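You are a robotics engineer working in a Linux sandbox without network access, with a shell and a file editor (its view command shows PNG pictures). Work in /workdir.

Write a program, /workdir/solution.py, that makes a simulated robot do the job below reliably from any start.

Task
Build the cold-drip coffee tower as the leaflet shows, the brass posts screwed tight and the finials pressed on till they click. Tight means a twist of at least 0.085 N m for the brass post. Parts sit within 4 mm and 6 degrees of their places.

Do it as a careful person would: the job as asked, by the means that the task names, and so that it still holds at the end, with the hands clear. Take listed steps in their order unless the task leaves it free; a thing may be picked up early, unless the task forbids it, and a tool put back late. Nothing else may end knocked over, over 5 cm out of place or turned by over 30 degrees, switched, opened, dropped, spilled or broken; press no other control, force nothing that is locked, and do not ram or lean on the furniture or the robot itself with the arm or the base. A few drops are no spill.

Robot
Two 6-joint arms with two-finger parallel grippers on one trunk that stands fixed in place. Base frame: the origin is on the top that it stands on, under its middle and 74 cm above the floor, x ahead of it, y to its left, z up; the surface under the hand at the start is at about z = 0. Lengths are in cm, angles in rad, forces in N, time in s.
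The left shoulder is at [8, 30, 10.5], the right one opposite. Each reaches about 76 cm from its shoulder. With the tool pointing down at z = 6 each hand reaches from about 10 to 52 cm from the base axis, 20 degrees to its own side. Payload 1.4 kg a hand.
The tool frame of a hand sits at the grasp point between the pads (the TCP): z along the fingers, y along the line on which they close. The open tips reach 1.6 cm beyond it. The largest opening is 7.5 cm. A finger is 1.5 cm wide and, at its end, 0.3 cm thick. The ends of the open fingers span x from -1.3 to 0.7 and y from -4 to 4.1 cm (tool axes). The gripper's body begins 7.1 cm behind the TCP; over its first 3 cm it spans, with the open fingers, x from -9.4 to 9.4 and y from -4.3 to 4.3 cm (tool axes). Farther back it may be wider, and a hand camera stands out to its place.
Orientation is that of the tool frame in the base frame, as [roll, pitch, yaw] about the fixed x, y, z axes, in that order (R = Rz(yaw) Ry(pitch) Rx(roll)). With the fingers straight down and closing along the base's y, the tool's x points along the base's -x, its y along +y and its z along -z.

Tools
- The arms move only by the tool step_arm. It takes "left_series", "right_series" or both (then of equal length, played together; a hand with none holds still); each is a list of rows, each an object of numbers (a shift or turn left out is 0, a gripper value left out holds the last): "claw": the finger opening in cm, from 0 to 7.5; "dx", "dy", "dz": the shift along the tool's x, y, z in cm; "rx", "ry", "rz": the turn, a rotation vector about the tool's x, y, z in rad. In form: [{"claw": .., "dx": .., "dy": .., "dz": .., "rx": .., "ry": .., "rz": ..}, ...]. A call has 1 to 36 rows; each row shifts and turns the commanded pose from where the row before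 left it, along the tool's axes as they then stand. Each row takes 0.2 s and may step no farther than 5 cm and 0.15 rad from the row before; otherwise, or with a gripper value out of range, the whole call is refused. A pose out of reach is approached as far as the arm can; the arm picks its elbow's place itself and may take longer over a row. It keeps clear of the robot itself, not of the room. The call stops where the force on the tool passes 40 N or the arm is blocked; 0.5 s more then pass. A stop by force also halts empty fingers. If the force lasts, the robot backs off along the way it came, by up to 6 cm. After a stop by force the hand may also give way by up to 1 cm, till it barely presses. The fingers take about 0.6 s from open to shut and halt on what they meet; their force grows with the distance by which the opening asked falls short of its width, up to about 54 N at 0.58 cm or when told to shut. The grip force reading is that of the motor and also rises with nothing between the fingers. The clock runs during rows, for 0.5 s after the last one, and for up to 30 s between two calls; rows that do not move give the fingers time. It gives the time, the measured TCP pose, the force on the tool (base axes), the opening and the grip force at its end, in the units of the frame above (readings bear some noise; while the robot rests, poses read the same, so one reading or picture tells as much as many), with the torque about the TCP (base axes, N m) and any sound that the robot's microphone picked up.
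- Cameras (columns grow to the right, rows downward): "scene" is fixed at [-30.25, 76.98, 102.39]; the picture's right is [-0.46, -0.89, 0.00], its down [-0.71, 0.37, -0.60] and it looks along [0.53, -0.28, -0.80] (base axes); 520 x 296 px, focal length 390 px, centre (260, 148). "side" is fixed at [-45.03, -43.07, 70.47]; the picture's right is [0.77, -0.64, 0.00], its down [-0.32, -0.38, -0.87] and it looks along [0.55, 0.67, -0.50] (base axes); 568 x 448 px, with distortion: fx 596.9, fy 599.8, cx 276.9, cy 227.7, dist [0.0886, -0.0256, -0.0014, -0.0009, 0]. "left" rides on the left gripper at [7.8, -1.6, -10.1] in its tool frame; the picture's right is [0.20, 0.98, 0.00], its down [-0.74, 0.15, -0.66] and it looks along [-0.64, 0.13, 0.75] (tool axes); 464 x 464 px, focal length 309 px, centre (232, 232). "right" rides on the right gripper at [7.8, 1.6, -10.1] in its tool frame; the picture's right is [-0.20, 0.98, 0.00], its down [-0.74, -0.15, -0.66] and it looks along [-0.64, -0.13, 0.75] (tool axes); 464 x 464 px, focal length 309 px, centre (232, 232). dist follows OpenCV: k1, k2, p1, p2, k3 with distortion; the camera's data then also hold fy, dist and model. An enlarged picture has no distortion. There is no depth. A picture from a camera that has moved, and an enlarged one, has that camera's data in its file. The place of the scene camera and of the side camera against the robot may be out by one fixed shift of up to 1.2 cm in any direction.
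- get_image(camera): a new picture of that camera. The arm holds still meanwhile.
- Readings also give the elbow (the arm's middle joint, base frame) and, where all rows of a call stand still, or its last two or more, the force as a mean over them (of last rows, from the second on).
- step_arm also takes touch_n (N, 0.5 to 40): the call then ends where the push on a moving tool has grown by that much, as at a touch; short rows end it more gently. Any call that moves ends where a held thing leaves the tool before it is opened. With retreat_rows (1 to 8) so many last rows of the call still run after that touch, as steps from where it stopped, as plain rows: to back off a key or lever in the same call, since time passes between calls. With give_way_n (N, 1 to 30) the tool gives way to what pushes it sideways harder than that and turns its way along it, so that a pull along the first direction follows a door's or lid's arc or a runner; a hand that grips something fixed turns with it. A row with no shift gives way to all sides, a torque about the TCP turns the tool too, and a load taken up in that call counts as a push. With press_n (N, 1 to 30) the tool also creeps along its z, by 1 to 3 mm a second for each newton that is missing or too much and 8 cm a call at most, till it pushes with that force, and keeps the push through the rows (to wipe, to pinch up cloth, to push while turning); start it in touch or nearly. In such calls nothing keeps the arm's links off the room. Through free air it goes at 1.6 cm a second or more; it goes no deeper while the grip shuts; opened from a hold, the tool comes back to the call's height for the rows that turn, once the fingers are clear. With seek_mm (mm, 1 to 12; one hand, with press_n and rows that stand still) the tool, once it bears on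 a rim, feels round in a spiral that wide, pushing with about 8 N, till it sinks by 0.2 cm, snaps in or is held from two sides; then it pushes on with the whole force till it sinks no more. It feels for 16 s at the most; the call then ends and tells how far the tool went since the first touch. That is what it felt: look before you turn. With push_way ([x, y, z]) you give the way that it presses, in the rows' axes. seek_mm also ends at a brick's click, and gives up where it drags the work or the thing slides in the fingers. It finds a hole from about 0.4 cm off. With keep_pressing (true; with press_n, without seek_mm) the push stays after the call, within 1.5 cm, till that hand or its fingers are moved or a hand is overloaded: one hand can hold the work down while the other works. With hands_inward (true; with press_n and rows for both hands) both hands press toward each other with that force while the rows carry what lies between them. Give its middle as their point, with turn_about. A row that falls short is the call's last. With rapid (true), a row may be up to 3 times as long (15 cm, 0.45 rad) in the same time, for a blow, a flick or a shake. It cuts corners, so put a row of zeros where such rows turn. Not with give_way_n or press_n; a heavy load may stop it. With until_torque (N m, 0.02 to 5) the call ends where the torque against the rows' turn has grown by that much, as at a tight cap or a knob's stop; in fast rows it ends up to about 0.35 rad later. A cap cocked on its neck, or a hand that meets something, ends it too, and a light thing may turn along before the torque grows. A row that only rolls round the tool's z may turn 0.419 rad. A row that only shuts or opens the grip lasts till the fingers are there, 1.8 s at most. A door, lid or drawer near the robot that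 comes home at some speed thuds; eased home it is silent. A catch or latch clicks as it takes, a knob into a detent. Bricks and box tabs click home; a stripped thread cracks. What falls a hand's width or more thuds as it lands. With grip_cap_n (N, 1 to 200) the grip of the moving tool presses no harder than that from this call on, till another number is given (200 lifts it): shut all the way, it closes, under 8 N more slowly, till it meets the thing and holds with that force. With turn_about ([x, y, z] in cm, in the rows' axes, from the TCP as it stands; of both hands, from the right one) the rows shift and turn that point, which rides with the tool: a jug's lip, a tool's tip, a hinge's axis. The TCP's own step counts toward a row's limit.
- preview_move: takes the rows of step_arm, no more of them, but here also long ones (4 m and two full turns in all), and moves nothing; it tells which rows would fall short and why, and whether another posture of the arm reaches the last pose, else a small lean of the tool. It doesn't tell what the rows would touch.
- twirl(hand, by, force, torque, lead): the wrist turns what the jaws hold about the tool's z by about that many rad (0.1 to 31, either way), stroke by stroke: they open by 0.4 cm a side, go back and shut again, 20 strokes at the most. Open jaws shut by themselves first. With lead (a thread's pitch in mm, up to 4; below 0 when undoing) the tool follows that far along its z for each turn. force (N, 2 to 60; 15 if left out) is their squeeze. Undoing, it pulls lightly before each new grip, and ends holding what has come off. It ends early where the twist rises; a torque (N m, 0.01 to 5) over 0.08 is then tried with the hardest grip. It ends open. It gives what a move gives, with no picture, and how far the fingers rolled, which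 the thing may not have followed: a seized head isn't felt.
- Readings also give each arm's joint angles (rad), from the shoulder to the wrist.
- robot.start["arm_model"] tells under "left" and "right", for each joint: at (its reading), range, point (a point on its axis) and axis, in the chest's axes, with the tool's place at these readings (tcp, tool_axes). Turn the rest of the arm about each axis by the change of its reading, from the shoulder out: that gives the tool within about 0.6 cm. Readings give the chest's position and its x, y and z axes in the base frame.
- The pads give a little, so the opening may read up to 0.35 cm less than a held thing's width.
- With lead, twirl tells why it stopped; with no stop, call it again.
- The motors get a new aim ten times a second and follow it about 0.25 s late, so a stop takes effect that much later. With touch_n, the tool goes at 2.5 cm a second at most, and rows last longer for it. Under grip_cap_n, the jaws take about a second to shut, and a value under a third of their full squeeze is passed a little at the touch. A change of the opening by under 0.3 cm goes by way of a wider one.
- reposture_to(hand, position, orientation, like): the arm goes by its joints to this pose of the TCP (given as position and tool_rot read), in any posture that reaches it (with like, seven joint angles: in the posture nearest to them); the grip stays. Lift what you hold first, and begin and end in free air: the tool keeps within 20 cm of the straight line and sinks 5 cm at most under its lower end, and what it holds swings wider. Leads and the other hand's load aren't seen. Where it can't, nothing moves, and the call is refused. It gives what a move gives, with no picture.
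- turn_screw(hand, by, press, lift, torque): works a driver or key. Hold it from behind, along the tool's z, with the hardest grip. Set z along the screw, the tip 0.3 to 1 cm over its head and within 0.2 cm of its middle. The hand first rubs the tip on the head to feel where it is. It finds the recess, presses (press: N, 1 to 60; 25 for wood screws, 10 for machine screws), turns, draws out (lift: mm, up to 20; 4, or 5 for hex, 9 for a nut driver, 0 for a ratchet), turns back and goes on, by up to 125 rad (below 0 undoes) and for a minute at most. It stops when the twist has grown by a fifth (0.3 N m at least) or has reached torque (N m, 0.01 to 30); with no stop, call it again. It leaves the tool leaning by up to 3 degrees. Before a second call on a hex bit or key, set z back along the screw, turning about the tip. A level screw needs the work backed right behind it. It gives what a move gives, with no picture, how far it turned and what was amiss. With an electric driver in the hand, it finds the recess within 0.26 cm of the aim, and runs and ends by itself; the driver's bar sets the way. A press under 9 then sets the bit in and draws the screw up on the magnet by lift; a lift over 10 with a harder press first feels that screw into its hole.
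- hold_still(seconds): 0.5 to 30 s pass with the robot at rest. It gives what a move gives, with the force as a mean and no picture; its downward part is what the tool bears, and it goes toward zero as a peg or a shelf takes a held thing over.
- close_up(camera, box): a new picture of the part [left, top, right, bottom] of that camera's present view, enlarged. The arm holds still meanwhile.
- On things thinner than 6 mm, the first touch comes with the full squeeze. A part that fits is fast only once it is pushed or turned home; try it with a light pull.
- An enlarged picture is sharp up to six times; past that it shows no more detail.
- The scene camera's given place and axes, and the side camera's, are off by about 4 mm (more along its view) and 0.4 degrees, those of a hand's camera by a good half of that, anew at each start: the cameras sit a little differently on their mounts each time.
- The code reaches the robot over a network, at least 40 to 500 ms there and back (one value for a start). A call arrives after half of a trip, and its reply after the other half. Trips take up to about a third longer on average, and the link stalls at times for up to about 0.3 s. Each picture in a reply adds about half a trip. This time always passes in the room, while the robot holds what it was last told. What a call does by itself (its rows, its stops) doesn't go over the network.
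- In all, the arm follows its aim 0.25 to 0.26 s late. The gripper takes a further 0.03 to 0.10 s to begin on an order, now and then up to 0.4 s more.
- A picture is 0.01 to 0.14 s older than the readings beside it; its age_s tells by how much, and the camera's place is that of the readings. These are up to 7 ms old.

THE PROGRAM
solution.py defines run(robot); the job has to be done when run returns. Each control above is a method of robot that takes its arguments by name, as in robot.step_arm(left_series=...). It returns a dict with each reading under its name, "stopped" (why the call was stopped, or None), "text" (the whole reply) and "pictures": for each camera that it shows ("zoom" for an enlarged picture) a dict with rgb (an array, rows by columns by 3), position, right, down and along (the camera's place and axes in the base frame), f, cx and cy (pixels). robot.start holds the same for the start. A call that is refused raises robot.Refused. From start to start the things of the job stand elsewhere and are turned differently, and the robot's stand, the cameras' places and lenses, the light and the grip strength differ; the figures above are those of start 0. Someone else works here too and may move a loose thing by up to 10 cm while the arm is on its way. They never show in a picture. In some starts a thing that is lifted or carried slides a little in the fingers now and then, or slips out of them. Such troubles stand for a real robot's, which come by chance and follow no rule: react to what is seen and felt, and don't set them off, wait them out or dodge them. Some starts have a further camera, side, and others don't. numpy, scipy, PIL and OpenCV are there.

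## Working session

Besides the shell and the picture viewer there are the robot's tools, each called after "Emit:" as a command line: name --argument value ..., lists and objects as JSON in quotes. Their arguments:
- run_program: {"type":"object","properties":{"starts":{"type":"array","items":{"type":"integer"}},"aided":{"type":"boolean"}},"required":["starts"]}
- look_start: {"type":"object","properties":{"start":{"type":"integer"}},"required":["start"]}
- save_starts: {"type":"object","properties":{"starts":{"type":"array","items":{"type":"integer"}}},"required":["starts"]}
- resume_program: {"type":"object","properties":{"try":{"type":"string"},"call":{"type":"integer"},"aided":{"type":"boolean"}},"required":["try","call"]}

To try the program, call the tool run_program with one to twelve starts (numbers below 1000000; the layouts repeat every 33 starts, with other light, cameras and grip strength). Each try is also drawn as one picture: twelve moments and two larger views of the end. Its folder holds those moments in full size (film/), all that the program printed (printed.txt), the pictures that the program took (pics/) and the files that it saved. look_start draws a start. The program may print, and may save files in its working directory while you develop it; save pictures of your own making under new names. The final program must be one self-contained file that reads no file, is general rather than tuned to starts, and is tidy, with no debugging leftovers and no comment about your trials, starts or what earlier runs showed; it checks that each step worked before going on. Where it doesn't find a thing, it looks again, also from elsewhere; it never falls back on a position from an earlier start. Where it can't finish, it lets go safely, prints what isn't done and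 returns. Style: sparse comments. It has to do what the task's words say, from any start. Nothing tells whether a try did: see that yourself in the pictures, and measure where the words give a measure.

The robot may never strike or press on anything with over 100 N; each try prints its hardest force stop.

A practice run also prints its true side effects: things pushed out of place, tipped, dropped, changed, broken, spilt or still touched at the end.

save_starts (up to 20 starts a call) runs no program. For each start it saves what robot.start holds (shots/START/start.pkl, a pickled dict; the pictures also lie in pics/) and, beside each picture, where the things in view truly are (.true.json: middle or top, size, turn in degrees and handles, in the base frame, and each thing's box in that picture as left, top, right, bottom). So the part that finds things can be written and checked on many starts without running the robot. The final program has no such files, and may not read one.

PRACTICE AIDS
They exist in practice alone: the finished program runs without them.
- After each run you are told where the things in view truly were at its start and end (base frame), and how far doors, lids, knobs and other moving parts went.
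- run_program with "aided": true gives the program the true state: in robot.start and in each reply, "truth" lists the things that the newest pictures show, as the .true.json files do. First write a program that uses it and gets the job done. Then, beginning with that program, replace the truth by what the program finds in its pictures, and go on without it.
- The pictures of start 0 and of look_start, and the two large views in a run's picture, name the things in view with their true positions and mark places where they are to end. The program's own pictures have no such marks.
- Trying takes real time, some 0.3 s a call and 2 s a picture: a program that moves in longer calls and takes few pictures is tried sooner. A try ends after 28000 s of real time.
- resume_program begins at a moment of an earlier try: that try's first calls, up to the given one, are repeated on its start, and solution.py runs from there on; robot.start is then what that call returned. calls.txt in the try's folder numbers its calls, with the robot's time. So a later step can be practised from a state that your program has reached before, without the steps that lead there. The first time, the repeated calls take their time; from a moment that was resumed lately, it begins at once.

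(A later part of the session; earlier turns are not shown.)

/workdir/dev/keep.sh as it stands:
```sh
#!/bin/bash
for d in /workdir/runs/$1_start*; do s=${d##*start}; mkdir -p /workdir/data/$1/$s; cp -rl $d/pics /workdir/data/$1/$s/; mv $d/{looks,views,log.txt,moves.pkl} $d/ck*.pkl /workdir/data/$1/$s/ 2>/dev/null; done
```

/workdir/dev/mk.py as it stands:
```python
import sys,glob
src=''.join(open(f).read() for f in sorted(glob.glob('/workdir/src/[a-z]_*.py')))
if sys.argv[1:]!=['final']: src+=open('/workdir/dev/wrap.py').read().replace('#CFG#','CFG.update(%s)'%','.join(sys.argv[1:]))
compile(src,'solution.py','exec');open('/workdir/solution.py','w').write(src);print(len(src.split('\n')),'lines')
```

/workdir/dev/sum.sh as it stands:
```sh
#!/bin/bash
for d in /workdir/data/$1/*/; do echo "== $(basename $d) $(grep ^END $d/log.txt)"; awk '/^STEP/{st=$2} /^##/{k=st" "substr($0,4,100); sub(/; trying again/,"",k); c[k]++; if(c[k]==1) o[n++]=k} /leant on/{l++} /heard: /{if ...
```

View /workdir/my/a.png

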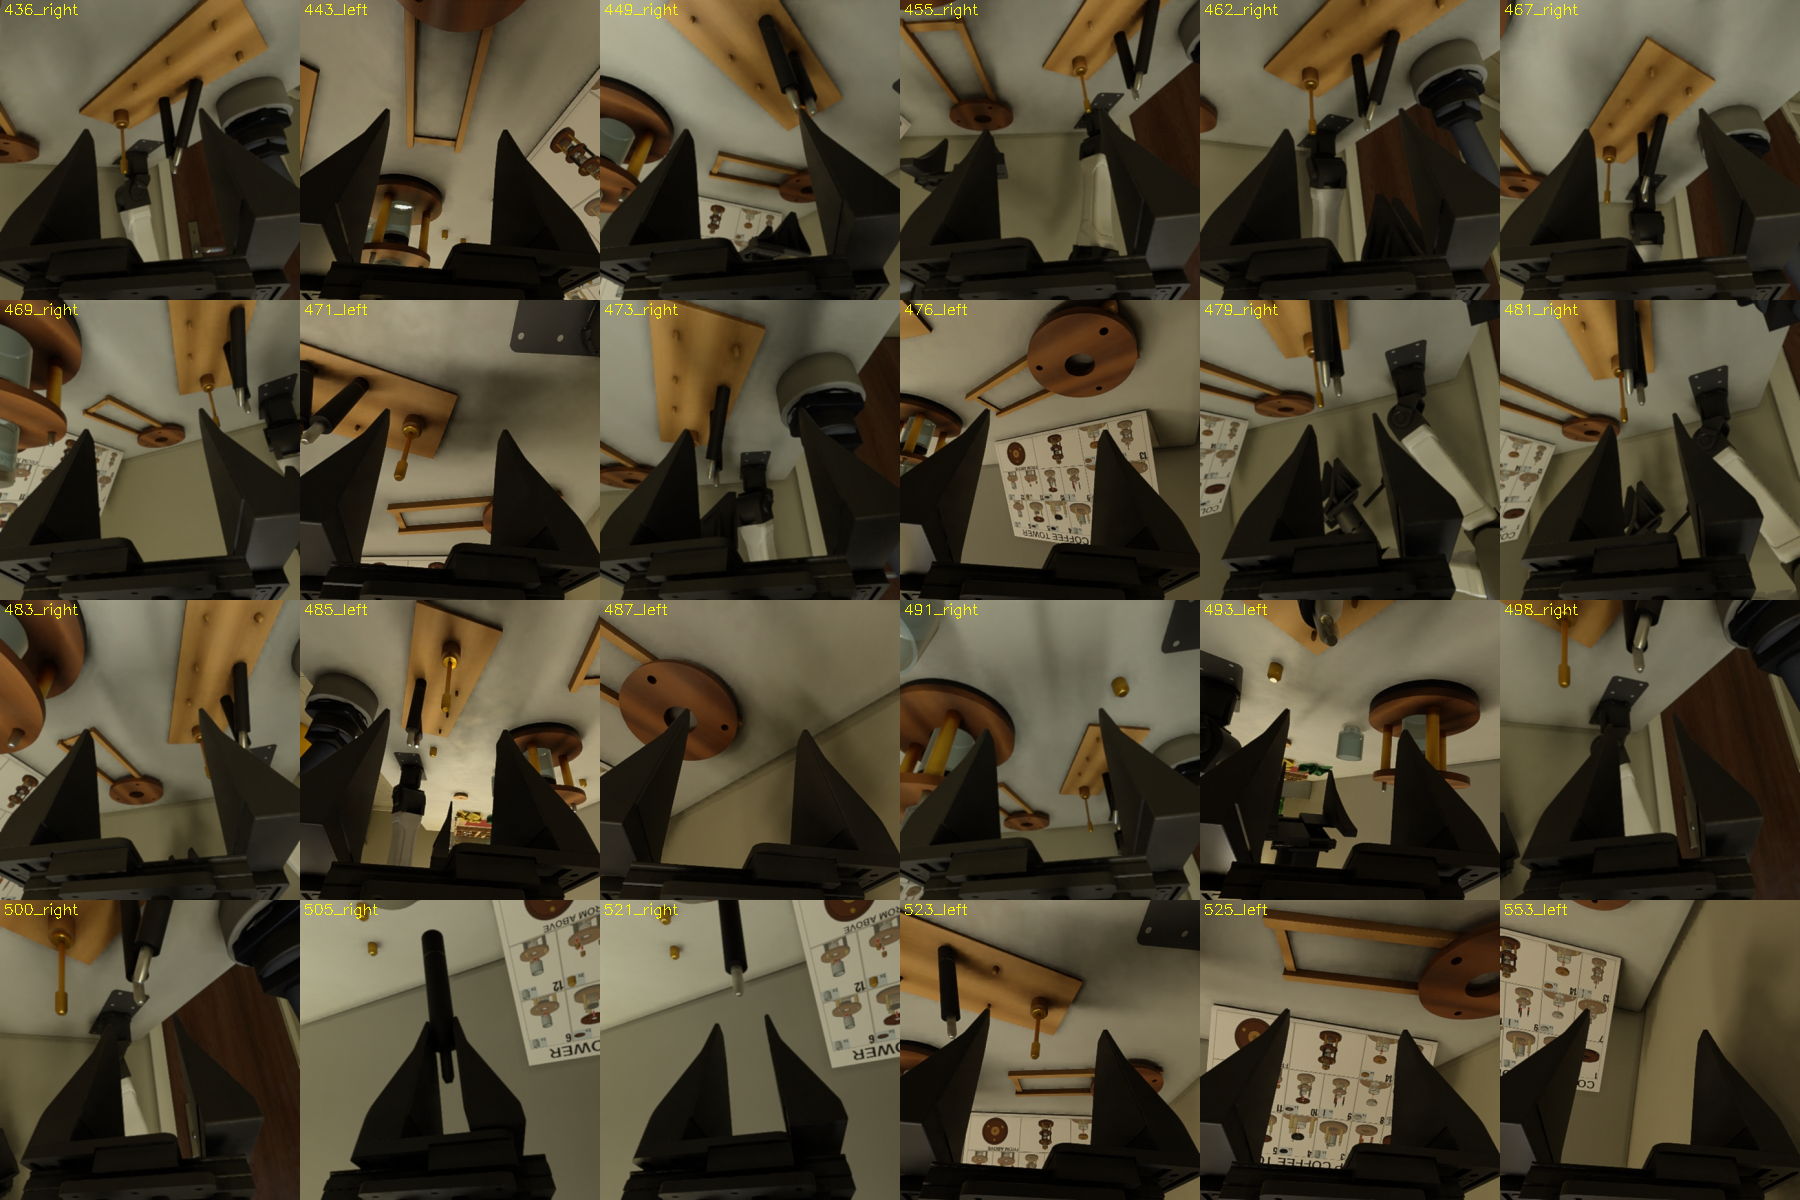

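```bash
cd /workdir && python dev/mk.py calls=1000 pics=330 cpu=600
```

```text
2846 lines
```

Emit:
run_program --starts '[425,426,427,428,429,430,431,432,433,434,435,436]' --aided false

```text
start 425: the program ran to its end; ended at 1216 s after 622 calls; force stops 0; side effects: none; picture: runs/041_start425/film.png
truly, at the start (base frame, cm): tall glass beaker middle [25.0, -37.4, 3.7], turned 177.0 degrees; beaker collar middle [50.6, -20.0, 0.9], turned -84.0 degrees; narrow coffee glass middle [56.1, -35.8, 3.3], turned 23.0 degrees; stemmed steel filter middle [23.6, -8.4, 1.9], turned 118.0 degrees; steel drip spreader middle [30.4, -26.2, 0.9], turned -169.0 degrees; wide water glass middle [43.0, -30.5, 3.6], turned -108.0 degrees; wooden water lid middle [20.0, -52.2, 0.9], turned -143.0 degrees; brass drip valve middle [24.4, 22.2, 5.8], turned -85.0 degrees; round deck middle [39.6, 10.4, 1.9], turned -90.0 degrees; round deck middle [39.6, 27.4, 1.9], turned -90.0 degrees; black post middle [23.0, 4.5, 6.3], turned -85.0 degrees; black post middle [22.5, 10.0, 6.3], turned -85.0 degrees; black post middle [22.1, 15.5, 6.3], turned -85.0 degrees; brass post middle [28.6, 5.0, 6.7], turned -85.0 degrees; brass finial middle [8.7, -3.1, 1.1], turned 6.0 degrees; brass post middle [28.1, 10.5, 6.7], turned -85.0 degrees
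truly, at the end (base frame, cm): tall glass beaker middle [36.4, -13.1, 4.9], turned -157.0 degrees; beaker collar middle [36.4, -13.1, 8.8], turned -61.0 degrees; narrow coffee glass middle [36.5, -13.1, 14.3], turned 58.0 degrees; stemmed steel filter middle [36.5, -13.0, 14.9], turned 105.0 degrees; steel drip spreader middle [36.5, -13.0, 17.8], turned 179.0 degrees; wide water glass middle [36.5, -13.0, 24.4], turned -102.0 degrees; wooden water lid middle [36.6, -12.9, 28.2], turned -59.0 degrees; brass drip valve middle [36.6, -12.9, 25.8], turned -133.0 degrees; round deck middle [36.5, -13.0, 12.1], turned -90.0 degrees; round deck middle [36.6, -13.0, 21.9], turned -90.0 degrees; black post middle [42.1, -13.0, 18.1], turned -127.0 degrees; black post middle [33.8, -8.2, 18.1], turned -120.0 degrees; black post middle [33.8, -17.8, 18.1], turned -132.0 degrees; brass post middle [42.0, -13.1, 8.3], turned -141.0 degrees; brass finial middle [33.8, -8.2, 23.6], turned -6.0 degrees; brass post middle [33.7, -17.8, 8.3], turned -103.0 degrees
steps 19 calls 622 pics 143 cpu 75

start 426: the program ran to its end; ended at 1376 s after 714 calls; force stops 0; side effects: none; picture: runs/041_start426/film.png
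truly, at the start (base frame, cm): tall glass beaker middle [48.0, -24.2, 3.7], turned 90.0 degrees; beaker collar middle [58.2, 2.8, 0.9], turned 43.0 degrees; narrow coffee glass middle [62.4, 14.0, 3.3], turned 42.0 degrees; stemmed steel filter middle [13.6, -13.7, 1.9], turned 9.0 degrees; steel drip spreader middle [23.7, 2.8, 0.9], turned 150.0 degrees; wide water glass middle [11.8, 5.4, 3.6], turned -115.0 degrees; wooden water lid middle [25.6, -15.2, 0.9], turned -157.0 degrees; brass drip valve middle [24.6, 50.0, 5.8], turned -89.0 degrees; round deck middle [43.8, 37.2, 1.9], turned -94.0 degrees; round deck middle [44.9, 54.1, 1.9], turned -94.0 degrees; black post middle [22.2, 32.5, 6.3], turned -89.0 degrees; black post middle [22.1, 38.0, 6.3], turned -89.0 degrees; black post middle [21.9, 43.5, 6.3], turned -89.0 degrees; brass post middle [27.8, 32.6, 6.7], turned -89.0 degrees; brass finial middle [22.4, 8.9, 1.1], turned 59.0 degrees; brass post middle [27.7, 38.1, 6.7], turned -89.0 degrees
truly, at the end (base frame, cm): tall glass beaker middle [36.5, 16.9, 4.9], turned -139.0 degrees; beaker collar middle [36.5, 16.9, 8.8], turned 31.0 degrees; narrow coffee glass middle [36.5, 16.9, 14.3], turned 32.0 degrees; stemmed steel filter middle [36.6, 16.9, 14.9], turned 68.0 degrees; steel drip spreader middle [36.4, 16.9, 17.8], turned 174.0 degrees; wide water glass middle [36.4, 16.9, 24.4], turned -56.0 degrees; wooden water lid middle [36.5, 16.9, 28.2], turned -98.0 degrees; brass drip valve middle [36.5, 16.9, 25.8], turned -156.0 degrees; round deck middle [36.4, 16.9, 12.1], turned -90.0 degrees; round deck middle [36.5, 16.9, 21.9], turned -91.0 degrees; black post middle [42.0, 16.9, 18.1], turned -138.0 degrees; black post middle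 [33.7, 12.2, 18.1], turned -162.0 degrees; black post middle [33.8, 21.7, 18.1], turned -156.0 degrees; brass post middle [42.0, 16.9, 8.3], turned 123.0 degrees; brass finial middle [42.0, 16.9, 23.6], turned 94.0 degrees; brass post middle [33.7, 12.2, 8.3], turned -144.0 degrees
steps 19 calls 714 pics 168 cpu 100

start 427: the program ran to its end; ended at 1072 s after 628 calls; force stops 0; side effects: none; picture: runs/041_start427/film.png
truly, at the start (base frame, cm): tall glass beaker middle [38.4, -13.3, 3.7], turned 93.0 degrees; beaker collar middle [23.4, -1.3, 0.9], turned -16.0 degrees; narrow coffee glass middle [54.6, -10.5, 3.3], turned 130.0 degrees; stemmed steel filter middle [54.9, 2.3, 1.9], turned -37.0 degrees; steel drip spreader middle [28.5, -19.7, 0.9], turned 45.0 degrees; wide water glass middle [32.9, -3.6, 3.6], turned -118.0 degrees; wooden water lid middle [10.1, -4.1, 0.9], turned -54.0 degrees; brass drip valve middle [28.8, 49.0, 5.8], turned -89.0 degrees; round deck middle [43.7, 36.0, 1.9], turned -90.0 degrees; round deck middle [43.7, 53.0, 1.9], turned -90.0 degrees; black post middle [26.3, 31.4, 6.3], turned -89.0 degrees; black post middle [26.2, 36.9, 6.3], turned -89.0 degrees; black post middle [26.1, 42.4, 6.3], turned -89.0 degrees; brass post middle [31.9, 31.6, 6.7], turned -89.0 degrees; brass finial middle [12.5, 43.0, 1.1], turned -69.0 degrees; brass post middle [31.8, 37.1, 6.7], turned -89.0 degrees
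truly, at the end (base frame, cm): beaker collar middle [36.6, 17.0, 8.8], turned 8.0 degrees; narrow coffee glass middle [36.7, 17.0, 14.3], turned 148.0 degrees; stemmed steel filter middle [36.8, 16.9, 14.9], turned -50.0 degrees; steel drip spreader middle [36.8, 17.0, 17.8], turned 111.0 degrees; wide water glass middle [36.5, 17.0, 24.4], turned -71.0 degrees; wooden water lid middle [36.4, 17.0, 28.2], turned 51.0 degrees; brass drip valve middle [36.4, 17.0, 25.8], turned -155.0 degrees; round deck middle [36.6, 16.9, 12.1], turned -90.0 degrees; round deck middle [36.5, 16.9, 21.9], turned -91.0 degrees; black post middle [42.0, 16.9, 18.1], turned -120.0 degrees; black post middle [33.7, 12.2, 18.1], turned -144.0 degrees; black post middle [33.8, 21.7, 18.1], turned -155.0 degrees; brass post middle [42.0, 17.0, 8.3], turned -114.0 degrees; brass finial middle [33.7, 12.2, 23.6], turned 122.0 degrees; brass post middle [33.7, 12.2, 8.3], turned -138.0 degrees; brass finial middle [33.7, 21.7, 23.6], turned 36.0 degrees
steps 19 calls 628 pics 144 cpu 80

start 428: the program ran to its end; ended at 1215 s after 637 calls; force stops 1, the hardest at 44 N; side effects: none; picture: runs/041_start428/film.png
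truly, at the start (base frame, cm): tall glass beaker middle [2.3, -14.7, 3.7], turned 80.0 degrees; beaker collar middle [61.6, -23.5, 0.9], turned -124.0 degrees; narrow coffee glass middle [51.8, -6.9, 3.3], turned 66.0 degrees; stemmed steel filter middle [45.1, -20.1, 1.9], turned -167.0 degrees; steel drip spreader middle [21.6, -14.9, 0.9], turned -76.0 degrees; wide water glass middle [21.1, -43.7, 3.6], turned 1.0 degrees; wooden water lid middle [37.8, -17.8, 0.9], turned -176.0 degrees; brass drip valve middle [22.8, 28.8, 5.8], turned -90.0 degrees; round deck middle [43.1, 19.9, 1.9], turned -85.0 degrees; round deck middle [41.6, 36.8, 1.9], turned -85.0 degrees; black post middle [19.9, 11.4, 6.3], turned -90.0 degrees; black post middle [19.9, 16.9, 6.3], turned -90.0 degrees; black post middle [19.9, 22.3, 6.3], turned -90.0 degrees; brass post middle [25.5, 11.3, 6.7], turned -90.0 degrees; brass post middle [25.5, 16.8, 6.7], turned -90.0 degrees; brass finial middle [21.9, 0.3, 1.1], turned -58.0 degrees
truly, at the end (base frame, cm): tall glass beaker middle [36.5, -2.9, 4.9], turned 19.0 degrees; beaker collar middle [36.5, -3.0, 8.8], turned -101.0 degrees; narrow coffee glass middle [36.5, -2.8, 14.3], turned 78.0 degrees; stemmed steel filter middle [36.5, -2.8, 14.9], turned -138.0 degrees; wide water glass middle [36.6, -3.0, 24.4], turned 120.0 degrees; wooden water lid middle [36.6, -2.9, 28.2], turned -153.0 degrees; brass drip valve middle [36.6, -3.0, 25.8], turned -90.0 degrees; round deck middle [36.5, -2.8, 12.1], turned -90.0 degrees; round deck middle [36.7, -3.0, 21.9], turned -91.0 degrees; black post middle [42.1, -3.0, 18.1], turned -126.0 degrees; black post middle [33.8, -7.7, 18.1], turned -121.0 degrees; black post middle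 [33.9, 1.9, 18.1], turned -66.0 degrees; brass post middle [33.8, -7.6, 8.3], turned -103.0 degrees; brass post middle [42.1, -2.9, 8.3], turned -124.0 degrees; brass finial middle [42.1, -3.0, 23.6], turned -29.0 degrees; brass post middle [33.9, 1.9, 8.3], turned -129.0 degrees
steps 19 calls 637 pics 142 cpu 86

start 429: the program ran to its end; ended at 1118 s after 633 calls; force stops 0; side effects: none; picture: runs/041_start429/film.png
truly, at the start (base frame, cm): tall glass beaker middle [45.0, 17.7, 3.7], turned -52.0 degrees; beaker collar middle [9.2, 7.0, 0.9], turned -1.0 degrees; narrow coffee glass middle [24.2, -3.6, 3.3], turned 74.0 degrees; stemmed steel filter middle [36.9, -0.5, 1.9], turned -89.0 degrees; steel drip spreader middle [26.6, 19.1, 0.9], turned -132.0 degrees; wide water glass middle [34.6, 8.7, 3.6], turned -28.0 degrees; wooden water lid middle [20.7, 29.1, 0.9], turned 51.0 degrees; brass drip valve middle [13.1, 60.9, 5.8], turned -75.0 degrees; round deck middle [36.1, 60.1, 1.9], turned -111.0 degrees; round deck middle [42.1, 76.0, 1.9], turned -111.0 degrees; black post middle [14.9, 43.3, 6.3], turned -75.0 degrees; black post middle [13.5, 48.6, 6.3], turned -75.0 degrees; black post middle [12.1, 53.9, 6.3], turned -75.0 degrees; brass post middle [20.3, 44.8, 6.7], turned -75.0 degrees; brass finial middle [35.5, 25.3, 1.1], turned -102.0 degrees; brass post middle [18.9, 50.1, 6.7], turned -75.0 degrees
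truly, at the end (base frame, cm): tall glass beaker middle [36.3, 37.0, 4.9], turned -41.0 degrees; beaker collar middle [36.3, 36.9, 8.8], turned 65.0 degrees; narrow coffee glass middle [36.4, 37.0, 14.3], turned 146.0 degrees; stemmed steel filter middle [36.3, 37.0, 14.9], turned -29.0 degrees; steel drip spreader middle [36.4, 37.0, 17.8], turned -90.0 degrees; wide water glass middle [36.6, 37.0, 24.4], turned 13.0 degrees; wooden water lid middle [36.6, 37.0, 28.2], turned 28.0 degrees; brass drip valve middle [36.6, 37.0, 25.8], turned -145.0 degrees; round deck middle [36.3, 37.0, 12.1], turned -90.0 degrees; round deck middle [36.5, 37.0, 21.9], turned 151.0 degrees; black post middle [33.7, 41.7, 18.1], turned -132.0 degrees; black post middle [42.0, 37.0, 18.1], turned -144.0 degrees; black post middle [33.7, 32.2, 18.1], turned -132.0 degrees; brass post middle [41.9, 37.0, 8.3], turned -95.0 degrees; brass finial middle [33.7, 41.7, 23.6], turned -138.0 degrees; brass post middle [33.7, 41.7, 8.3], turned -90.0 degrees
steps 19 calls 633 pics 145 cpu 83

start 430: the program ran to its end; ended at 2114 s after 979 calls; force stops 0; side effects: none; picture: runs/041_start430/film.png
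truly, at the start (base frame, cm): tall glass beaker middle [50.5, 21.7, 3.7], turned -16.0 degrees; beaker collar middle [22.2, -13.9, 0.9], turned -6.0 degrees; narrow coffee glass middle [56.7, 0.0, 3.3], turned 110.0 degrees; stemmed steel filter middle [21.0, 4.4, 1.9], turned -23.0 degrees; steel drip spreader middle [47.9, -22.6, 0.9], turned 9.0 degrees; wide water glass middle [10.4, 1.0, 3.6], turned -130.0 degrees; wooden water lid middle [42.9, 1.1, 0.9], turned 125.0 degrees; brass drip valve middle [29.4, 50.7, 5.8], turned -91.0 degrees; round deck middle [44.1, 37.7, 1.9], turned -94.0 degrees; round deck middle [45.1, 54.7, 1.9], turned -94.0 degrees; black post middle [26.2, 33.3, 6.3], turned -91.0 degrees; black post middle [26.3, 38.8, 6.3], turned -91.0 degrees; black post middle [26.5, 44.3, 6.3], turned -91.0 degrees; brass post middle [31.8, 33.2, 6.7], turned -91.0 degrees; brass post middle [31.9, 38.7, 6.7], turned -91.0 degrees; brass finial middle [15.0, 19.3, 1.1], turned 8.0 degrees
truly, at the end (base frame, cm): tall glass beaker middle [36.5, 17.0, 4.9], turned 2.0 degrees; beaker collar middle [36.5, 17.0, 8.8], turned 31.0 degrees; narrow coffee glass middle [36.4, 17.1, 14.3], turned 118.0 degrees; stemmed steel filter middle [36.5, 17.0, 14.9], turned -2.0 degrees; steel drip spreader middle [36.5, 17.1, 17.8], turned 63.0 degrees; wide water glass middle [11.7, 5.4, 3.5], turned -149.0 degrees; wooden water lid middle [42.9, 1.1, 0.9], turned 125.0 degrees; brass drip valve middle [29.4, 50.7, 5.8], turned -91.0 degrees; round deck middle [36.3, 17.1, 12.1], turned -90.0 degrees; round deck middle [36.5, 17.1, 21.9], turned -90.0 degrees; black post middle [41.9, 17.1, 18.1], turned -132.0 degrees; black post middle [33.7, 12.3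, 18.1], turned -144.0 degrees; black post middle [33.7, 21.8, 18.1], turned -145.0 degrees; brass post middle [41.9, 17.0, 8.3], turned -121.0 degrees; brass finial middle [33.7, 21.8, 23.6], turned -27.0 degrees; brass post middle [33.7, 21.8, 8.3], turned -22.0 degrees
Stopped: the wide is not found
steps 16 calls 979 pics 307 cpu 289

start 431: the program ran to its end; ended at 1248 s after 653 calls; force stops 0; side effects: none; picture: runs/041_start431/film.png
truly, at the start (base frame, cm): tall glass beaker middle [37.2, -18.2, 3.7], turned -142.0 degrees; beaker collar middle [15.4, -5.8, 0.9], turned 48.0 degrees; narrow coffee glass middle [49.2, 4.5, 3.3], turned -88.0 degrees; stemmed steel filter middle [29.6, -4.6, 1.9], turned -157.0 degrees; steel drip spreader middle [15.9, -17.6, 0.9], turned -69.0 degrees; wide water glass middle [11.9, 10.7, 3.6], turned 12.0 degrees; wooden water lid middle [49.8, -16.3, 0.9], turned -142.0 degrees; brass drip valve middle [25.5, 49.9, 5.8], turned -91.0 degrees; round deck middle [40.1, 39.5, 1.9], turned -93.0 degrees; round deck middle [41.1, 56.5, 1.9], turned -93.0 degrees; black post middle [22.4, 32.5, 6.3], turned -91.0 degrees; black post middle [22.5, 38.0, 6.3], turned -91.0 degrees; black post middle [22.6, 43.5, 6.3], turned -91.0 degrees; brass post middle [28.0, 32.4, 6.7], turned -91.0 degrees; brass finial middle [21.7, 26.1, 1.1], turned -1.0 degrees; brass post middle [28.1, 37.9, 6.7], turned -91.0 degrees
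truly, at the end (base frame, cm): tall glass beaker middle [36.4, 17.0, 4.9], turned -40.0 degrees; beaker collar middle [36.4, 17.0, 8.8], turned 120.0 degrees; narrow coffee glass middle [36.4, 17.1, 14.3], turned -99.0 degrees; stemmed steel filter middle [36.5, 17.0, 14.9], turned -103.0 degrees; steel drip spreader middle [36.5, 17.0, 17.8], turned 3.0 degrees; wide water glass middle [36.5, 16.9, 24.4], turned 42.0 degrees; wooden water lid middle [36.6, 16.9, 28.2], turned -100.0 degrees; brass drip valve middle [36.5, 16.8, 25.8], turned -170.0 degrees; round deck middle [36.4, 17.0, 12.1], turned -90.0 degrees; round deck middle [36.5, 16.9, 21.9], turned 149.0 degrees; black post middle [42.0, 16.9, 18.1], turned -138.0 degrees; black post middle [33.7, 12.2, 18.1], turned -163.0 degrees; black post middle [33.8, 21.7, 18.1], turned -151.0 degrees; brass post middle [42.0, 16.9, 8.3], turned -129.0 degrees; brass finial middle [42.0, 16.9, 23.6], turned 33.0 degrees; brass post middle [33.7, 12.2, 8.3], turned -138.0 degrees
steps 19 calls 653 pics 151 cpu 85

start 432: the program ran to its end; ended at 1077 s after 637 calls; force stops 0; side effects: none; picture: runs/041_start432/film.png
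truly, at the start (base frame, cm): tall glass beaker middle [53.6, -12.3, 3.7], turned -70.0 degrees; beaker collar middle [19.0, -22.8, 0.9], turned 169.0 degrees; narrow coffee glass middle [9.6, -48.2, 3.3], turned 134.0 degrees; stemmed steel filter middle [54.4, -37.8, 1.9], turned 161.0 degrees; steel drip spreader middle [28.4, -35.0, 0.9], turned 175.0 degrees; wide water glass middle [52.1, -23.0, 3.6], turned 141.0 degrees; wooden water lid middle [22.9, -47.7, 0.9], turned 89.0 degrees; brass drip valve middle [26.9, 20.3, 5.8], turned -97.0 degrees; round deck middle [43.4, 7.2, 1.9], turned -92.0 degrees; round deck middle [44.0, 24.2, 1.9], turned -92.0 degrees; black post middle [22.1, 3.3, 6.3], turned -97.0 degrees; black post middle [22.7, 8.7, 6.3], turned -97.0 degrees; black post middle [23.3, 14.2, 6.3], turned -97.0 degrees; brass post middle [27.6, 2.6, 6.7], turned -97.0 degrees; brass finial middle [18.9, -15.1, 1.1], turned 30.0 degrees; brass post middle [28.3, 8.1, 6.7], turned -97.0 degrees
truly, at the end (base frame, cm): tall glass beaker middle [36.6, -13.0, 4.9], turned -101.0 degrees; beaker collar middle [36.6, -12.9, 8.8], turned -168.0 degrees; narrow coffee glass middle [36.5, -13.0, 14.3], turned -100.0 degrees; stemmed steel filter middle [36.3, -13.0, 14.9], turned -162.0 degrees; steel drip spreader middle [36.5, -13.0, 17.8], turned -149.0 degrees; wide water glass middle [36.5, -13.0, 24.4], turned 165.0 degrees; wooden water lid middle [36.6, -12.9, 28.2], turned 159.0 degrees; brass drip valve middle [36.6, -12.9, 25.8], turned -138.0 degrees; round deck middle [36.4, -13.0, 12.1], turned -90.0 degrees; round deck middle [36.5, -13.0, 21.9], turned -90.0 degrees; black post middle [42.0, -13.0, 18.1], turned -138.0 degrees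; black post middle [33.8, -8.2, 18.1], turned -138.0 degrees; black post middle [33.7, -17.8, 18.1], turned -138.0 degrees; brass post middle [42.0, -13.0, 8.3], turned 155.0 degrees; brass finial middle [33.8, -8.2, 23.6], turned 31.0 degrees; brass post middle [33.7, -17.8, 8.3], turned -133.0 degrees
steps 19 calls 637 pics 145 cpu 83

start 433: the program ran to its end; ended at 1294 s after 672 calls; force stops 0; side effects: none; picture: runs/041_start433/film.png
truly, at the start (base frame, cm): tall glass beaker middle [7.8, -11.4, 3.7], turned 8.0 degrees; beaker collar middle [13.1, 1.7, 0.9], turned 120.0 degrees; narrow coffee glass middle [51.4, -9.1, 3.3], turned 139.0 degrees; stemmed steel filter middle [37.1, -15.7, 1.9], turned 81.0 degrees; steel drip spreader middle [19.1, -41.8, 0.9], turned 136.0 degrees; wide water glass middle [47.7, -31.7, 3.6], turned -148.0 degrees; wooden water lid middle [45.0, -22.1, 0.9], turned 173.0 degrees; brass drip valve middle [21.8, 27.7, 5.8], turned -97.0 degrees; round deck middle [38.7, 17.6, 1.9], turned -107.0 degrees; round deck middle [43.6, 33.9, 1.9], turned -107.0 degrees; black post middle [17.0, 10.6, 6.3], turned -97.0 degrees; black post middle [17.7, 16.0, 6.3], turned -97.0 degrees; black post middle [18.3, 21.5, 6.3], turned -97.0 degrees; brass post middle [22.6, 9.9, 6.7], turned -97.0 degrees; brass finial middle [18.1, 35.6, 1.1], turned 161.0 degrees; brass post middle [23.2, 15.4, 6.7], turned -97.0 degrees
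truly, at the end (base frame, cm): tall glass beaker middle [36.4, -3.1, 4.9], turned -70.0 degrees; beaker collar middle [36.4, -3.0, 8.8], turned 79.0 degrees; narrow coffee glass middle [36.5, -3.0, 14.3], turned 157.0 degrees; stemmed steel filter middle [36.6, -3.1, 14.9], turned 58.0 degrees; steel drip spreader middle [36.4, -3.0, 17.8], turned -122.0 degrees; wide water glass middle [36.5, -2.9, 24.4], turned -94.0 degrees; wooden water lid middle [36.5, -2.9, 28.2], turned -144.0 degrees; brass drip valve middle [36.5, -3.0, 25.8], turned -95.0 degrees; round deck middle [36.4, -3.0, 12.1], turned -90.0 degrees; round deck middle [36.5, -3.0, 21.9], turned 150.0 degrees; black post middle [42.0, -3.0, 18.1], turned -139.0 degrees; black post middle [33.8, 1.8, 18.1], turned -143.0 degrees; black post middle [33.8, -7.8, 18.1], turned -138.0 degrees; brass post middle [42.0, -3.0, 8.3], turned -60.0 degrees; brass finial middle [33.8, -7.8, 23.6], turned -12.0 degrees; brass post middle [33.7, 1.8, 8.3], turned -99.0 degrees
steps 19 calls 672 pics 160 cpu 99

start 434: the program ran to its end; ended at 1145 s after 624 calls; force stops 0; side effects: none; picture: runs/041_start434/film.png
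truly, at the start (base frame, cm): tall glass beaker middle [52.4, -19.1, 3.7], turned -32.0 degrees; beaker collar middle [22.6, -50.3, 0.9], turned -51.0 degrees; narrow coffee glass middle [50.3, -10.0, 3.3], turned 0.0 degrees; stemmed steel filter middle [46.9, -37.0, 1.9], turned 52.0 degrees; steel drip spreader middle [50.3, -47.7, 0.9], turned -117.0 degrees; wide water glass middle [35.8, -41.5, 3.6], turned 33.0 degrees; wooden water lid middle [15.6, -39.7, 0.9], turned -26.0 degrees; brass drip valve middle [28.8, 20.3, 5.8], turned -88.0 degrees; round deck middle [44.0, 5.8, 1.9], turned -88.0 degrees; round deck middle [43.4, 22.8, 1.9], turned -88.0 degrees; black post middle [26.6, 2.7, 6.3], turned -88.0 degrees; black post middle [26.4, 8.2, 6.3], turned -88.0 degrees; black post middle [26.2, 13.7, 6.3], turned -88.0 degrees; brass post middle [32.2, 2.9, 6.7], turned -88.0 degrees; brass finial middle [13.3, 4.1, 1.1], turned -114.0 degrees; brass post middle [32.0, 8.4, 6.7], turned -88.0 degrees
truly, at the end (base frame, cm): tall glass beaker middle [36.6, -13.0, 4.9], turned -45.0 degrees; beaker collar middle [36.5, -13.0, 8.8], turned 33.0 degrees; narrow coffee glass middle [36.5, -13.1, 14.3], turned 55.0 degrees; stemmed steel filter middle [36.5, -13.0, 14.9], turned 82.0 degrees; steel drip spreader middle [36.4, -13.0, 17.8], turned -39.0 degrees; wide water glass middle [36.6, -13.0, 24.4], turned 56.0 degrees; wooden water lid middle [36.5, -13.0, 28.2], turned 40.0 degrees; brass drip valve middle [36.7, -12.9, 25.8], turned -127.0 degrees; round deck middle [36.4, -13.0, 12.1], turned -90.0 degrees; round deck middle [36.6, -13.0, 21.9], turned -90.0 degrees; black post middle [42.0, -13.0, 18.1], turned -120.0 degrees; black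 post middle [33.8, -8.3, 18.1], turned -120.0 degrees; black post middle [33.8, -17.8, 18.1], turned -126.0 degrees; brass post middle [42.0, -13.0, 8.3], turned -138.0 degrees; brass finial middle [33.8, -8.2, 23.6], turned -169.0 degrees; brass post middle [33.7, -17.8, 8.3], turned -108.0 degrees
steps 19 calls 624 pics 137 cpu 76

start 435: the program ran to its end; ended at 1452 s after 732 calls; force stops 0; side effects: none; picture: runs/041_start435/film.png
truly, at the start (base frame, cm): tall glass beaker middle [33.3, 17.9, 3.7], turned -138.0 degrees; beaker collar middle [14.3, 50.8, 0.9], turned 3.0 degrees; narrow coffee glass middle [54.5, 38.1, 3.3], turned 77.0 degrees; stemmed steel filter middle [15.5, 37.8, 1.9], turned -165.0 degrees; steel drip spreader middle [50.3, 27.4, 0.9], turned 29.0 degrees; wide water glass middle [18.9, 6.7, 3.6], turned -24.0 degrees; wooden water lid middle [30.5, 6.5, 0.9], turned 154.0 degrees; brass drip valve middle [26.2, 71.5, 5.8], turned -89.0 degrees; round deck middle [42.3, 54.5, 1.9], turned -89.0 degrees; round deck middle [41.9, 71.5, 1.9], turned -89.0 degrees; black post middle [23.7, 54.0, 6.3], turned -89.0 degrees; black post middle [23.6, 59.5, 6.3], turned -89.0 degrees; black post middle [23.5, 65.0, 6.3], turned -89.0 degrees; brass post middle [29.3, 54.1, 6.7], turned -89.0 degrees; brass finial middle [13.0, 43.7, 1.1], turned -156.0 degrees; brass post middle [29.2, 59.6, 6.7], turned -89.0 degrees
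truly, at the end (base frame, cm): tall glass beaker middle [36.5, 37.0, 4.9], turned -114.0 degrees; beaker collar middle [36.5, 37.0, 8.8], turned -30.0 degrees; narrow coffee glass middle [36.4, 37.0, 14.3], turned 59.0 degrees; stemmed steel filter middle [36.4, 37.0, 14.9], turned 140.0 degrees; steel drip spreader middle [36.5, 37.0, 17.8], turned 29.0 degrees; wide water glass middle [36.6, 37.0, 24.4], turned 36.0 degrees; wooden water lid middle [36.6, 37.0, 28.2], turned -152.0 degrees; brass drip valve middle [36.6, 37.0, 25.8], turned -150.0 degrees; round deck middle [36.5, 37.1, 12.1], turned -90.0 degrees; round deck middle [36.6, 37.0, 21.9], turned -90.0 degrees; black post middle [42.0, 37.1, 18.1], turned -132.0 degrees; black post middle [33.8, 41.8, 18.1], turned -126.0 degrees; black post middle [33.8, 32.2, 18.1], turned -138.0 degrees; brass post middle [42.0, 37.0, 8.3], turned -117.0 degrees; brass finial middle [33.7, 41.8, 23.6], turned 131.0 degrees; brass post middle [33.7, 41.7, 8.3], turned -138.0 degrees
steps 19 calls 732 pics 181 cpu 190

start 436: the program ran to its end; ended at 1219 s after 601 calls; force stops 0; side effects: none; picture: runs/041_start436/film.png
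truly, at the start (base frame, cm): tall glass beaker middle [39.4, 14.0, 3.7], turned 77.0 degrees; beaker collar middle [46.9, 22.5, 0.9], turned -89.0 degrees; narrow coffee glass middle [28.4, 12.2, 3.3], turned 41.0 degrees; stemmed steel filter middle [18.2, 13.2, 1.9], turned 82.0 degrees; steel drip spreader middle [56.7, 18.9, 0.9], turned -63.0 degrees; wide water glass middle [20.0, 27.2, 3.6], turned 38.0 degrees; wooden water lid middle [32.7, -3.4, 0.9], turned 166.0 degrees; brass drip valve middle [28.7, 74.4, 5.8], turned -90.0 degrees; round deck middle [44.5, 55.5, 1.9], turned -89.0 degrees; round deck middle [44.2, 72.5, 1.9], turned -89.0 degrees; black post middle [26.0, 56.9, 6.3], turned -90.0 degrees; black post middle [26.0, 62.4, 6.3], turned -90.0 degrees; black post middle [26.0, 67.9, 6.3], turned -90.0 degrees; brass post middle [31.6, 56.9, 6.7], turned -90.0 degrees; brass finial middle [11.0, 40.1, 1.1], turned -26.0 degrees; brass post middle [31.6, 62.4, 6.7], turned -90.0 degrees
truly, at the end (base frame, cm): tall glass beaker middle [36.5, 37.0, 4.9], turned 102.0 degrees; beaker collar middle [36.5, 37.0, 8.8], turned -35.0 degrees; narrow coffee glass middle [36.4, 36.9, 14.3], turned 95.0 degrees; stemmed steel filter middle [36.5, 36.9, 14.9], turned 118.0 degrees; steel drip spreader middle [36.5, 36.9, 17.8], turned -27.0 degrees; wide water glass middle [20.0, 27.2, 3.6], turned 38.0 degrees; wooden water lid middle [32.7, -3.4, 0.9], turned 166.0 degrees; brass drip valve middle [28.7, 74.4, 5.8], turned -90.0 degrees; round deck middle [36.6, 37.0, 21.9], turned -90.0 degrees; round deck middle [36.4, 36.9, 12.1], turned -90.0 degrees; black post middle [42.0, 37.0, 18.1], turned -132.0 degrees; black post middle [33.8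, 41.8, 18.1], turned -126.0 degrees; black post middle [33.8, 32.2, 18.1], turned -138.0 degrees; brass post middle [42.0, 37.0, 8.3], turned -101.0 degrees; brass finial middle [33.8, 41.8, 23.6], turned 4.0 degrees; brass post middle [33.7, 41.7, 8.3], turned -138.0 degrees
Stopped: no way to carry the finial
steps 15 calls 601 pics 154 cpu 127
```

```bash
cd /workdir; bash dev/keep.sh 041; bash dev/sum.sh 041; cat dev/story.sh; grep -n "stop\|Stop" data/041/428/log.txt | cut -c1-300 | grep -v until_torque | head
```

```text
== 425 END 19 calls 622 t 1216.0 cpu 75
== 426 END 19 calls 714 t 1376.0 cpu 100
   1x 2 the brass slipped out of the fingers
   1x 15 the finial is not where it was
== 427 END 19 calls 628 t 1072.1 cpu 80
   1x 11 the black slipped out of the fingers
   1x 18 the left arm was stopped: out of reach
   leant 0  [11 thud ]
== 428 END 19 calls 637 t 1214.7 cpu 86
   1x 2 the right arm was stopped: out of reach
   1x 13 the finial has to be taken in another way
== 429 END 19 calls 633 t 1117.5 cpu 83
== 430 END 16 calls 979 t 2113.2 cpu 289
   1x 1 the brass slipped out of the fingers
   1x 1 no way to carry the brass
   1x 1 the brass has to be set down in another way
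   1x 1 the brass has to be taken anew
   3x 6 the narrow is not where it was
   1x 6 the narrow has to be taken anew
   1x 7 the filter has to be taken in another way
   1x 16 the wide slipped out of the fingers
   2x 16 the wide is not found
== 431 END 19 calls 653 t 1248.3 cpu 85
   4x 15 the finial is not where it was
== 432 END 19 calls 637 t 1076.6 cpu 83
   1x 1 the right arm was stopped: out of reach
   1x 4 the collar has to be taken in another way
== 433 END 19 calls 672 t 1293.7 cpu 99
   1x 11 no clear way for the right arm
== 434 END 19 calls 624 t 1144.8 cpu 76
== 435 END 19 calls 732 t 1451.5 cpu 190
   1x 4 the collar has to be taken in another way
   1x 15 the finial slipped out of the fingers
   5x 15 no way to carry the finial
   2x 15 the finial is not where it was
   1x 15 the finial has to be taken in another way
   2x 15 the left arm was stopped: out of reach
   1x 15 the finial has to be taken anew
   leant 0  [15 thud ]
== 436 END 15 calls 601 t 1218.9 cpu 127
   1x 5 the deck slipped out of the fingers
   1x 14 the finial slipped out of the fingers
   1x 14 the finial is not where it was
   2x 14 no way to carry the finial
   15x 15 no way to carry the finial
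   leant 0  [14 thud, thud ]
#!/bin/bash
# story.sh RUN 'steps-regex' maxlines S...
r=$1; k=$2; n=$3; shift 3
for s in "$@"; do echo "=== $s"; grep -E "^STEP|INJECT|FORCED|^##|> (take|set_down|push) |  loose " /workdir/data/$r/$s/log.txt | awk -v k="^($k)$" '/^STEP/{on=($2~k); kind=$3} on && !(/ loose / && $2!=kind)' | sed 's/; trying again//; s/cost[0-9.]* //; s/^ *//' | cut -c1-100 | awk '/^loose /{k=$0; sub(/.*true/,"",k); t=$0; sub(/.*tilt /,"",t); sub(/ .*/,"",t); k=k int((t+10)/20); if(k==last)next; last=k} {print}' | uniq -c | sed 's/^ *1 //' | head -$n; done
210:   170 t406 step r n8   [32.41, -7.69, 13.53] F [-3.7, -1.7, 4.7] Tz 0.03 w 3.28 0.0 stopped in row 8 (right hand): the force on the tool passed its limit at 44 N (the readings are from after the stop); the commanded pose is now the measured one stops so far: 1, the hardest at 44 N | stopped in 
211:   171 t407 step r n5   [32.61, -7.78, 16.33] F [-3.2, -4.2, -2.8] Tz 0.01 w 3.3 0.0  right hand out of reach, approached as far as the arm can: row 3 (row 3: joint 4 at its end (1 is at the shoulder); short by 0.7 cm and 0.0 rad) | stops so far: 1, the hardest at 44 N
212:## the right arm was stopped: out of reach; trying again
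216:   173 t411 step r n14 claw 7.5  [29.02, -7.99, 13.25] F [1.2, 1.3, 2.9] Tz 0.05 w 7.52 0.0  stops so far: 1, the hardest at 44 N
222:   175 t413 step r n1 claw 3.3  [29.09, -7.97, 13.28] F [2.2, 1.6, 2.3] Tz 0.07 w 3.34 0.1  stops so far: 1, the hardest at 44 N
223:   176 t417 step r n16 claw 3.3  [33.67, -8.91, 17.71] F [-1.5, 0.3, 0.9] Tz -0.07 w 3.34 0.0  stops so far: 1, the hardest at 44 N
225:   178 t420 step r n8   [33.26, -7.33, 11.06] F [1.7, 1.8, 1.2] Tz 0.04 w 3.34 0.1  stops so far: 1, the hardest at 44 N
226:   179 t423 step r n10   [33.78, -7.61, 11.03] F [0.9, 1.1, 0.8] Tz -0.03 w 3.34 0.1  stops so far: 1, the hardest at 44 N
227:   180 t424 step r n1 claw 0.0 {'grip_cap_n': 200} [33.86, -7.54, 11.04] F [3.8, 3.9, 2.1] Tz -0.06 w 1.59 55.2  stops so far: 1, the hardest at 44 N
229:   182 t435 step r n1 claw 3.3  [33.89, -7.33, 11.07] F [-0.1, -0.5, -2.9] Tz 0.06 w 3.29 0.0  stops so far: 1, the hardest at 44 N
```

```bash
cd /workdir && awk '/^STEP 15/{f=1} f' data/041/436/log.txt | cut -c1-220 | head -50; grep SURVEY data/041/436/log.txt | cut -c1-1200
```

```text
STEP 15 finial call 567 t 1095.0 cpu 91
 > carry  Place(finial [33.8  32.03 22.41])
 > plan Place(finial [56.15 65.24  0.89]) Place(finial [33.8  32.03 22.41])
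 < plan None  cpu0.6
 > peek   None 45 None
   568 t1101 step l n20 claw 7.5  [17.34, 61.18, 19.04] F [-0.9, -3.5, -2.6] Tz 0.04 w 7.49 0.0  
   569 look left f309 cpu0.1 valveL:0.93/100 
## no way to carry the finial; trying again
 > carry  Place(finial [33.8  32.03 22.41])
 > plan Place(finial [56.14 65.24  0.89]) Place(finial [33.8  32.03 22.41])
 < plan None  cpu0.6
 > plan Place(finial [56.14 65.24  0.89]) Place(finial [33.8  32.03 22.41])
 < plan None  cpu1.1
 > peek   None 45 None
   570 t1110 step l n31 claw 7.5  [27.81, 10.27, 16.96] F [1.2, -2.2, 3.0] Tz 0.04 w 7.49 0.1  
   571 look left f309 cpu0.1 lidL:0.88/100 
## no way to carry the finial; trying again
 > carry  Place(finial [33.8  32.03 22.41])
 > plan Place(finial [56.14 65.24  0.89]) Place(finial [33.8  32.03 22.41])
 < plan None  cpu0.6
 > plan Place(finial [56.14 65.24  0.89]) Place(finial [33.8  32.03 22.41])
 < plan None  cpu1.1
 > peek   None 45 None
   572 t1119 step l n33 claw 7.5  [10.77, 54.99, 16.65] F [2.0, 2.0, 1.6] Tz -0.05 w 7.49 0.0  
   573 look left f309 cpu0.1 REJECTED 
 > make_room Part(finial [56.14 65.24  0.09] tilt 88.6)
## no way to carry the finial; trying again
 > carry  Place(finial [33.8  32.03 22.41])
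 > plan Place(finial [56.14 65.24  0.89]) Place(finial [33.8  32.03 22.41])
 < plan None  cpu0.6
 > plan Place(finial [56.14 65.24  0.89]) Place(finial [33.8  32.03 22.41])
 < plan None  cpu1.1
 > peek   None 45 None
   574 t1125 step l n14 claw 7.5  [30.25, 55.45, 17.9] F [-3.6, -2.9, -2.1] Tz 0.08 w 7.49 0.0  
   575 look left f309 cpu0.1 baseB:0.96/3 valveL:0.83/98 
 > make_room Part(finial [56.14 65.24  0.09] tilt 88.6)
## no way to carry the finial; trying again
 > carry  Place(finial [33.81 32.04 22.41])
 > plan Place(finial [56.14 65.24  0.89]) Place(finial [33.81 32.04 22.41])
 < plan None  cpu0.6
 > plan Place(finial [56.14 65.24  0.89]) Place(finial [33.81 32.04 22.41])
 < plan None  cpu1.1
 > peek   None 45 None
   576 t1133 step l n26 claw 7.5  [17.92, 7.99, 13.95] F [0.4, 0.5, 2.1] Tz -0.05 w 7.49 0.1  
   577 look left f309 cpu0.2 baseB:0.93/44 deckB:0.89/7 collaB:0.85/9 lidL:0.93/64 beakeB:0.98/14 wideL:0.90/13 brassB:0.94/41 brassB:0.81/52 blackB:0.97/16 
 > make_room Part(finial [56.14 65.24  0.09] tilt 88.6)
## no way to carry the finial; trying again
 > carry  Place(finial [33.8  32.04 22.41])
 > plan Place(finial [56.14 65.24  0.89]) Place(finial [33.8  32.04 22.41])
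 < plan None  cpu0.6
SURVEY 18 t 27.6 pics 11 cpu 7 Part(base [36.61 36.85 -0.  ] tilt 0.0) Part(deck [44.67 55.36  1.4 ] tilt 0.0) Part(deck [44.38 72.34  1.4 ] tilt 0.0) Part(collar [46.9  22.39 -0.01] tilt 0.1) Part(lid [32.71 -3.5  -0.01] tilt 0.3) Part(beaker [39.46 13.89  0.  ] tilt 0.1) Part(narrow [28.43 12.08  0.01] tilt 0.3) Part(wide [20.05 27.12  0.  ] tilt 0.2) Part(spreader [56.71 18.77 -0.01] tilt 0.2) Part(filter [18.27 13.12 -0.01] tilt 0.1) Part(finial [11.12 40.09 -0.  ] tilt 0.0) Part(finial [15.18 67.96  0.  ] tilt 0.0) Part(finial [29.14 51.27  0.01] tilt 0.1) Part(brass [31.77 56.78  0.74] tilt 0.1) Part(brass [31.74 62.29  0.74] tilt 0.2) Part(brass [31.74 67.78  0.74] tilt 0.1) Part(black [26.15 56.76  0.76] tilt 0.2) Part(black [26.13 62.24  0.78] tilt 0.1) Part(black [26.13 67.75  0.79] tilt 0.1) Part(valve [28.94 74.28  1.1 ] tilt 0.1) yaw 0.1
```

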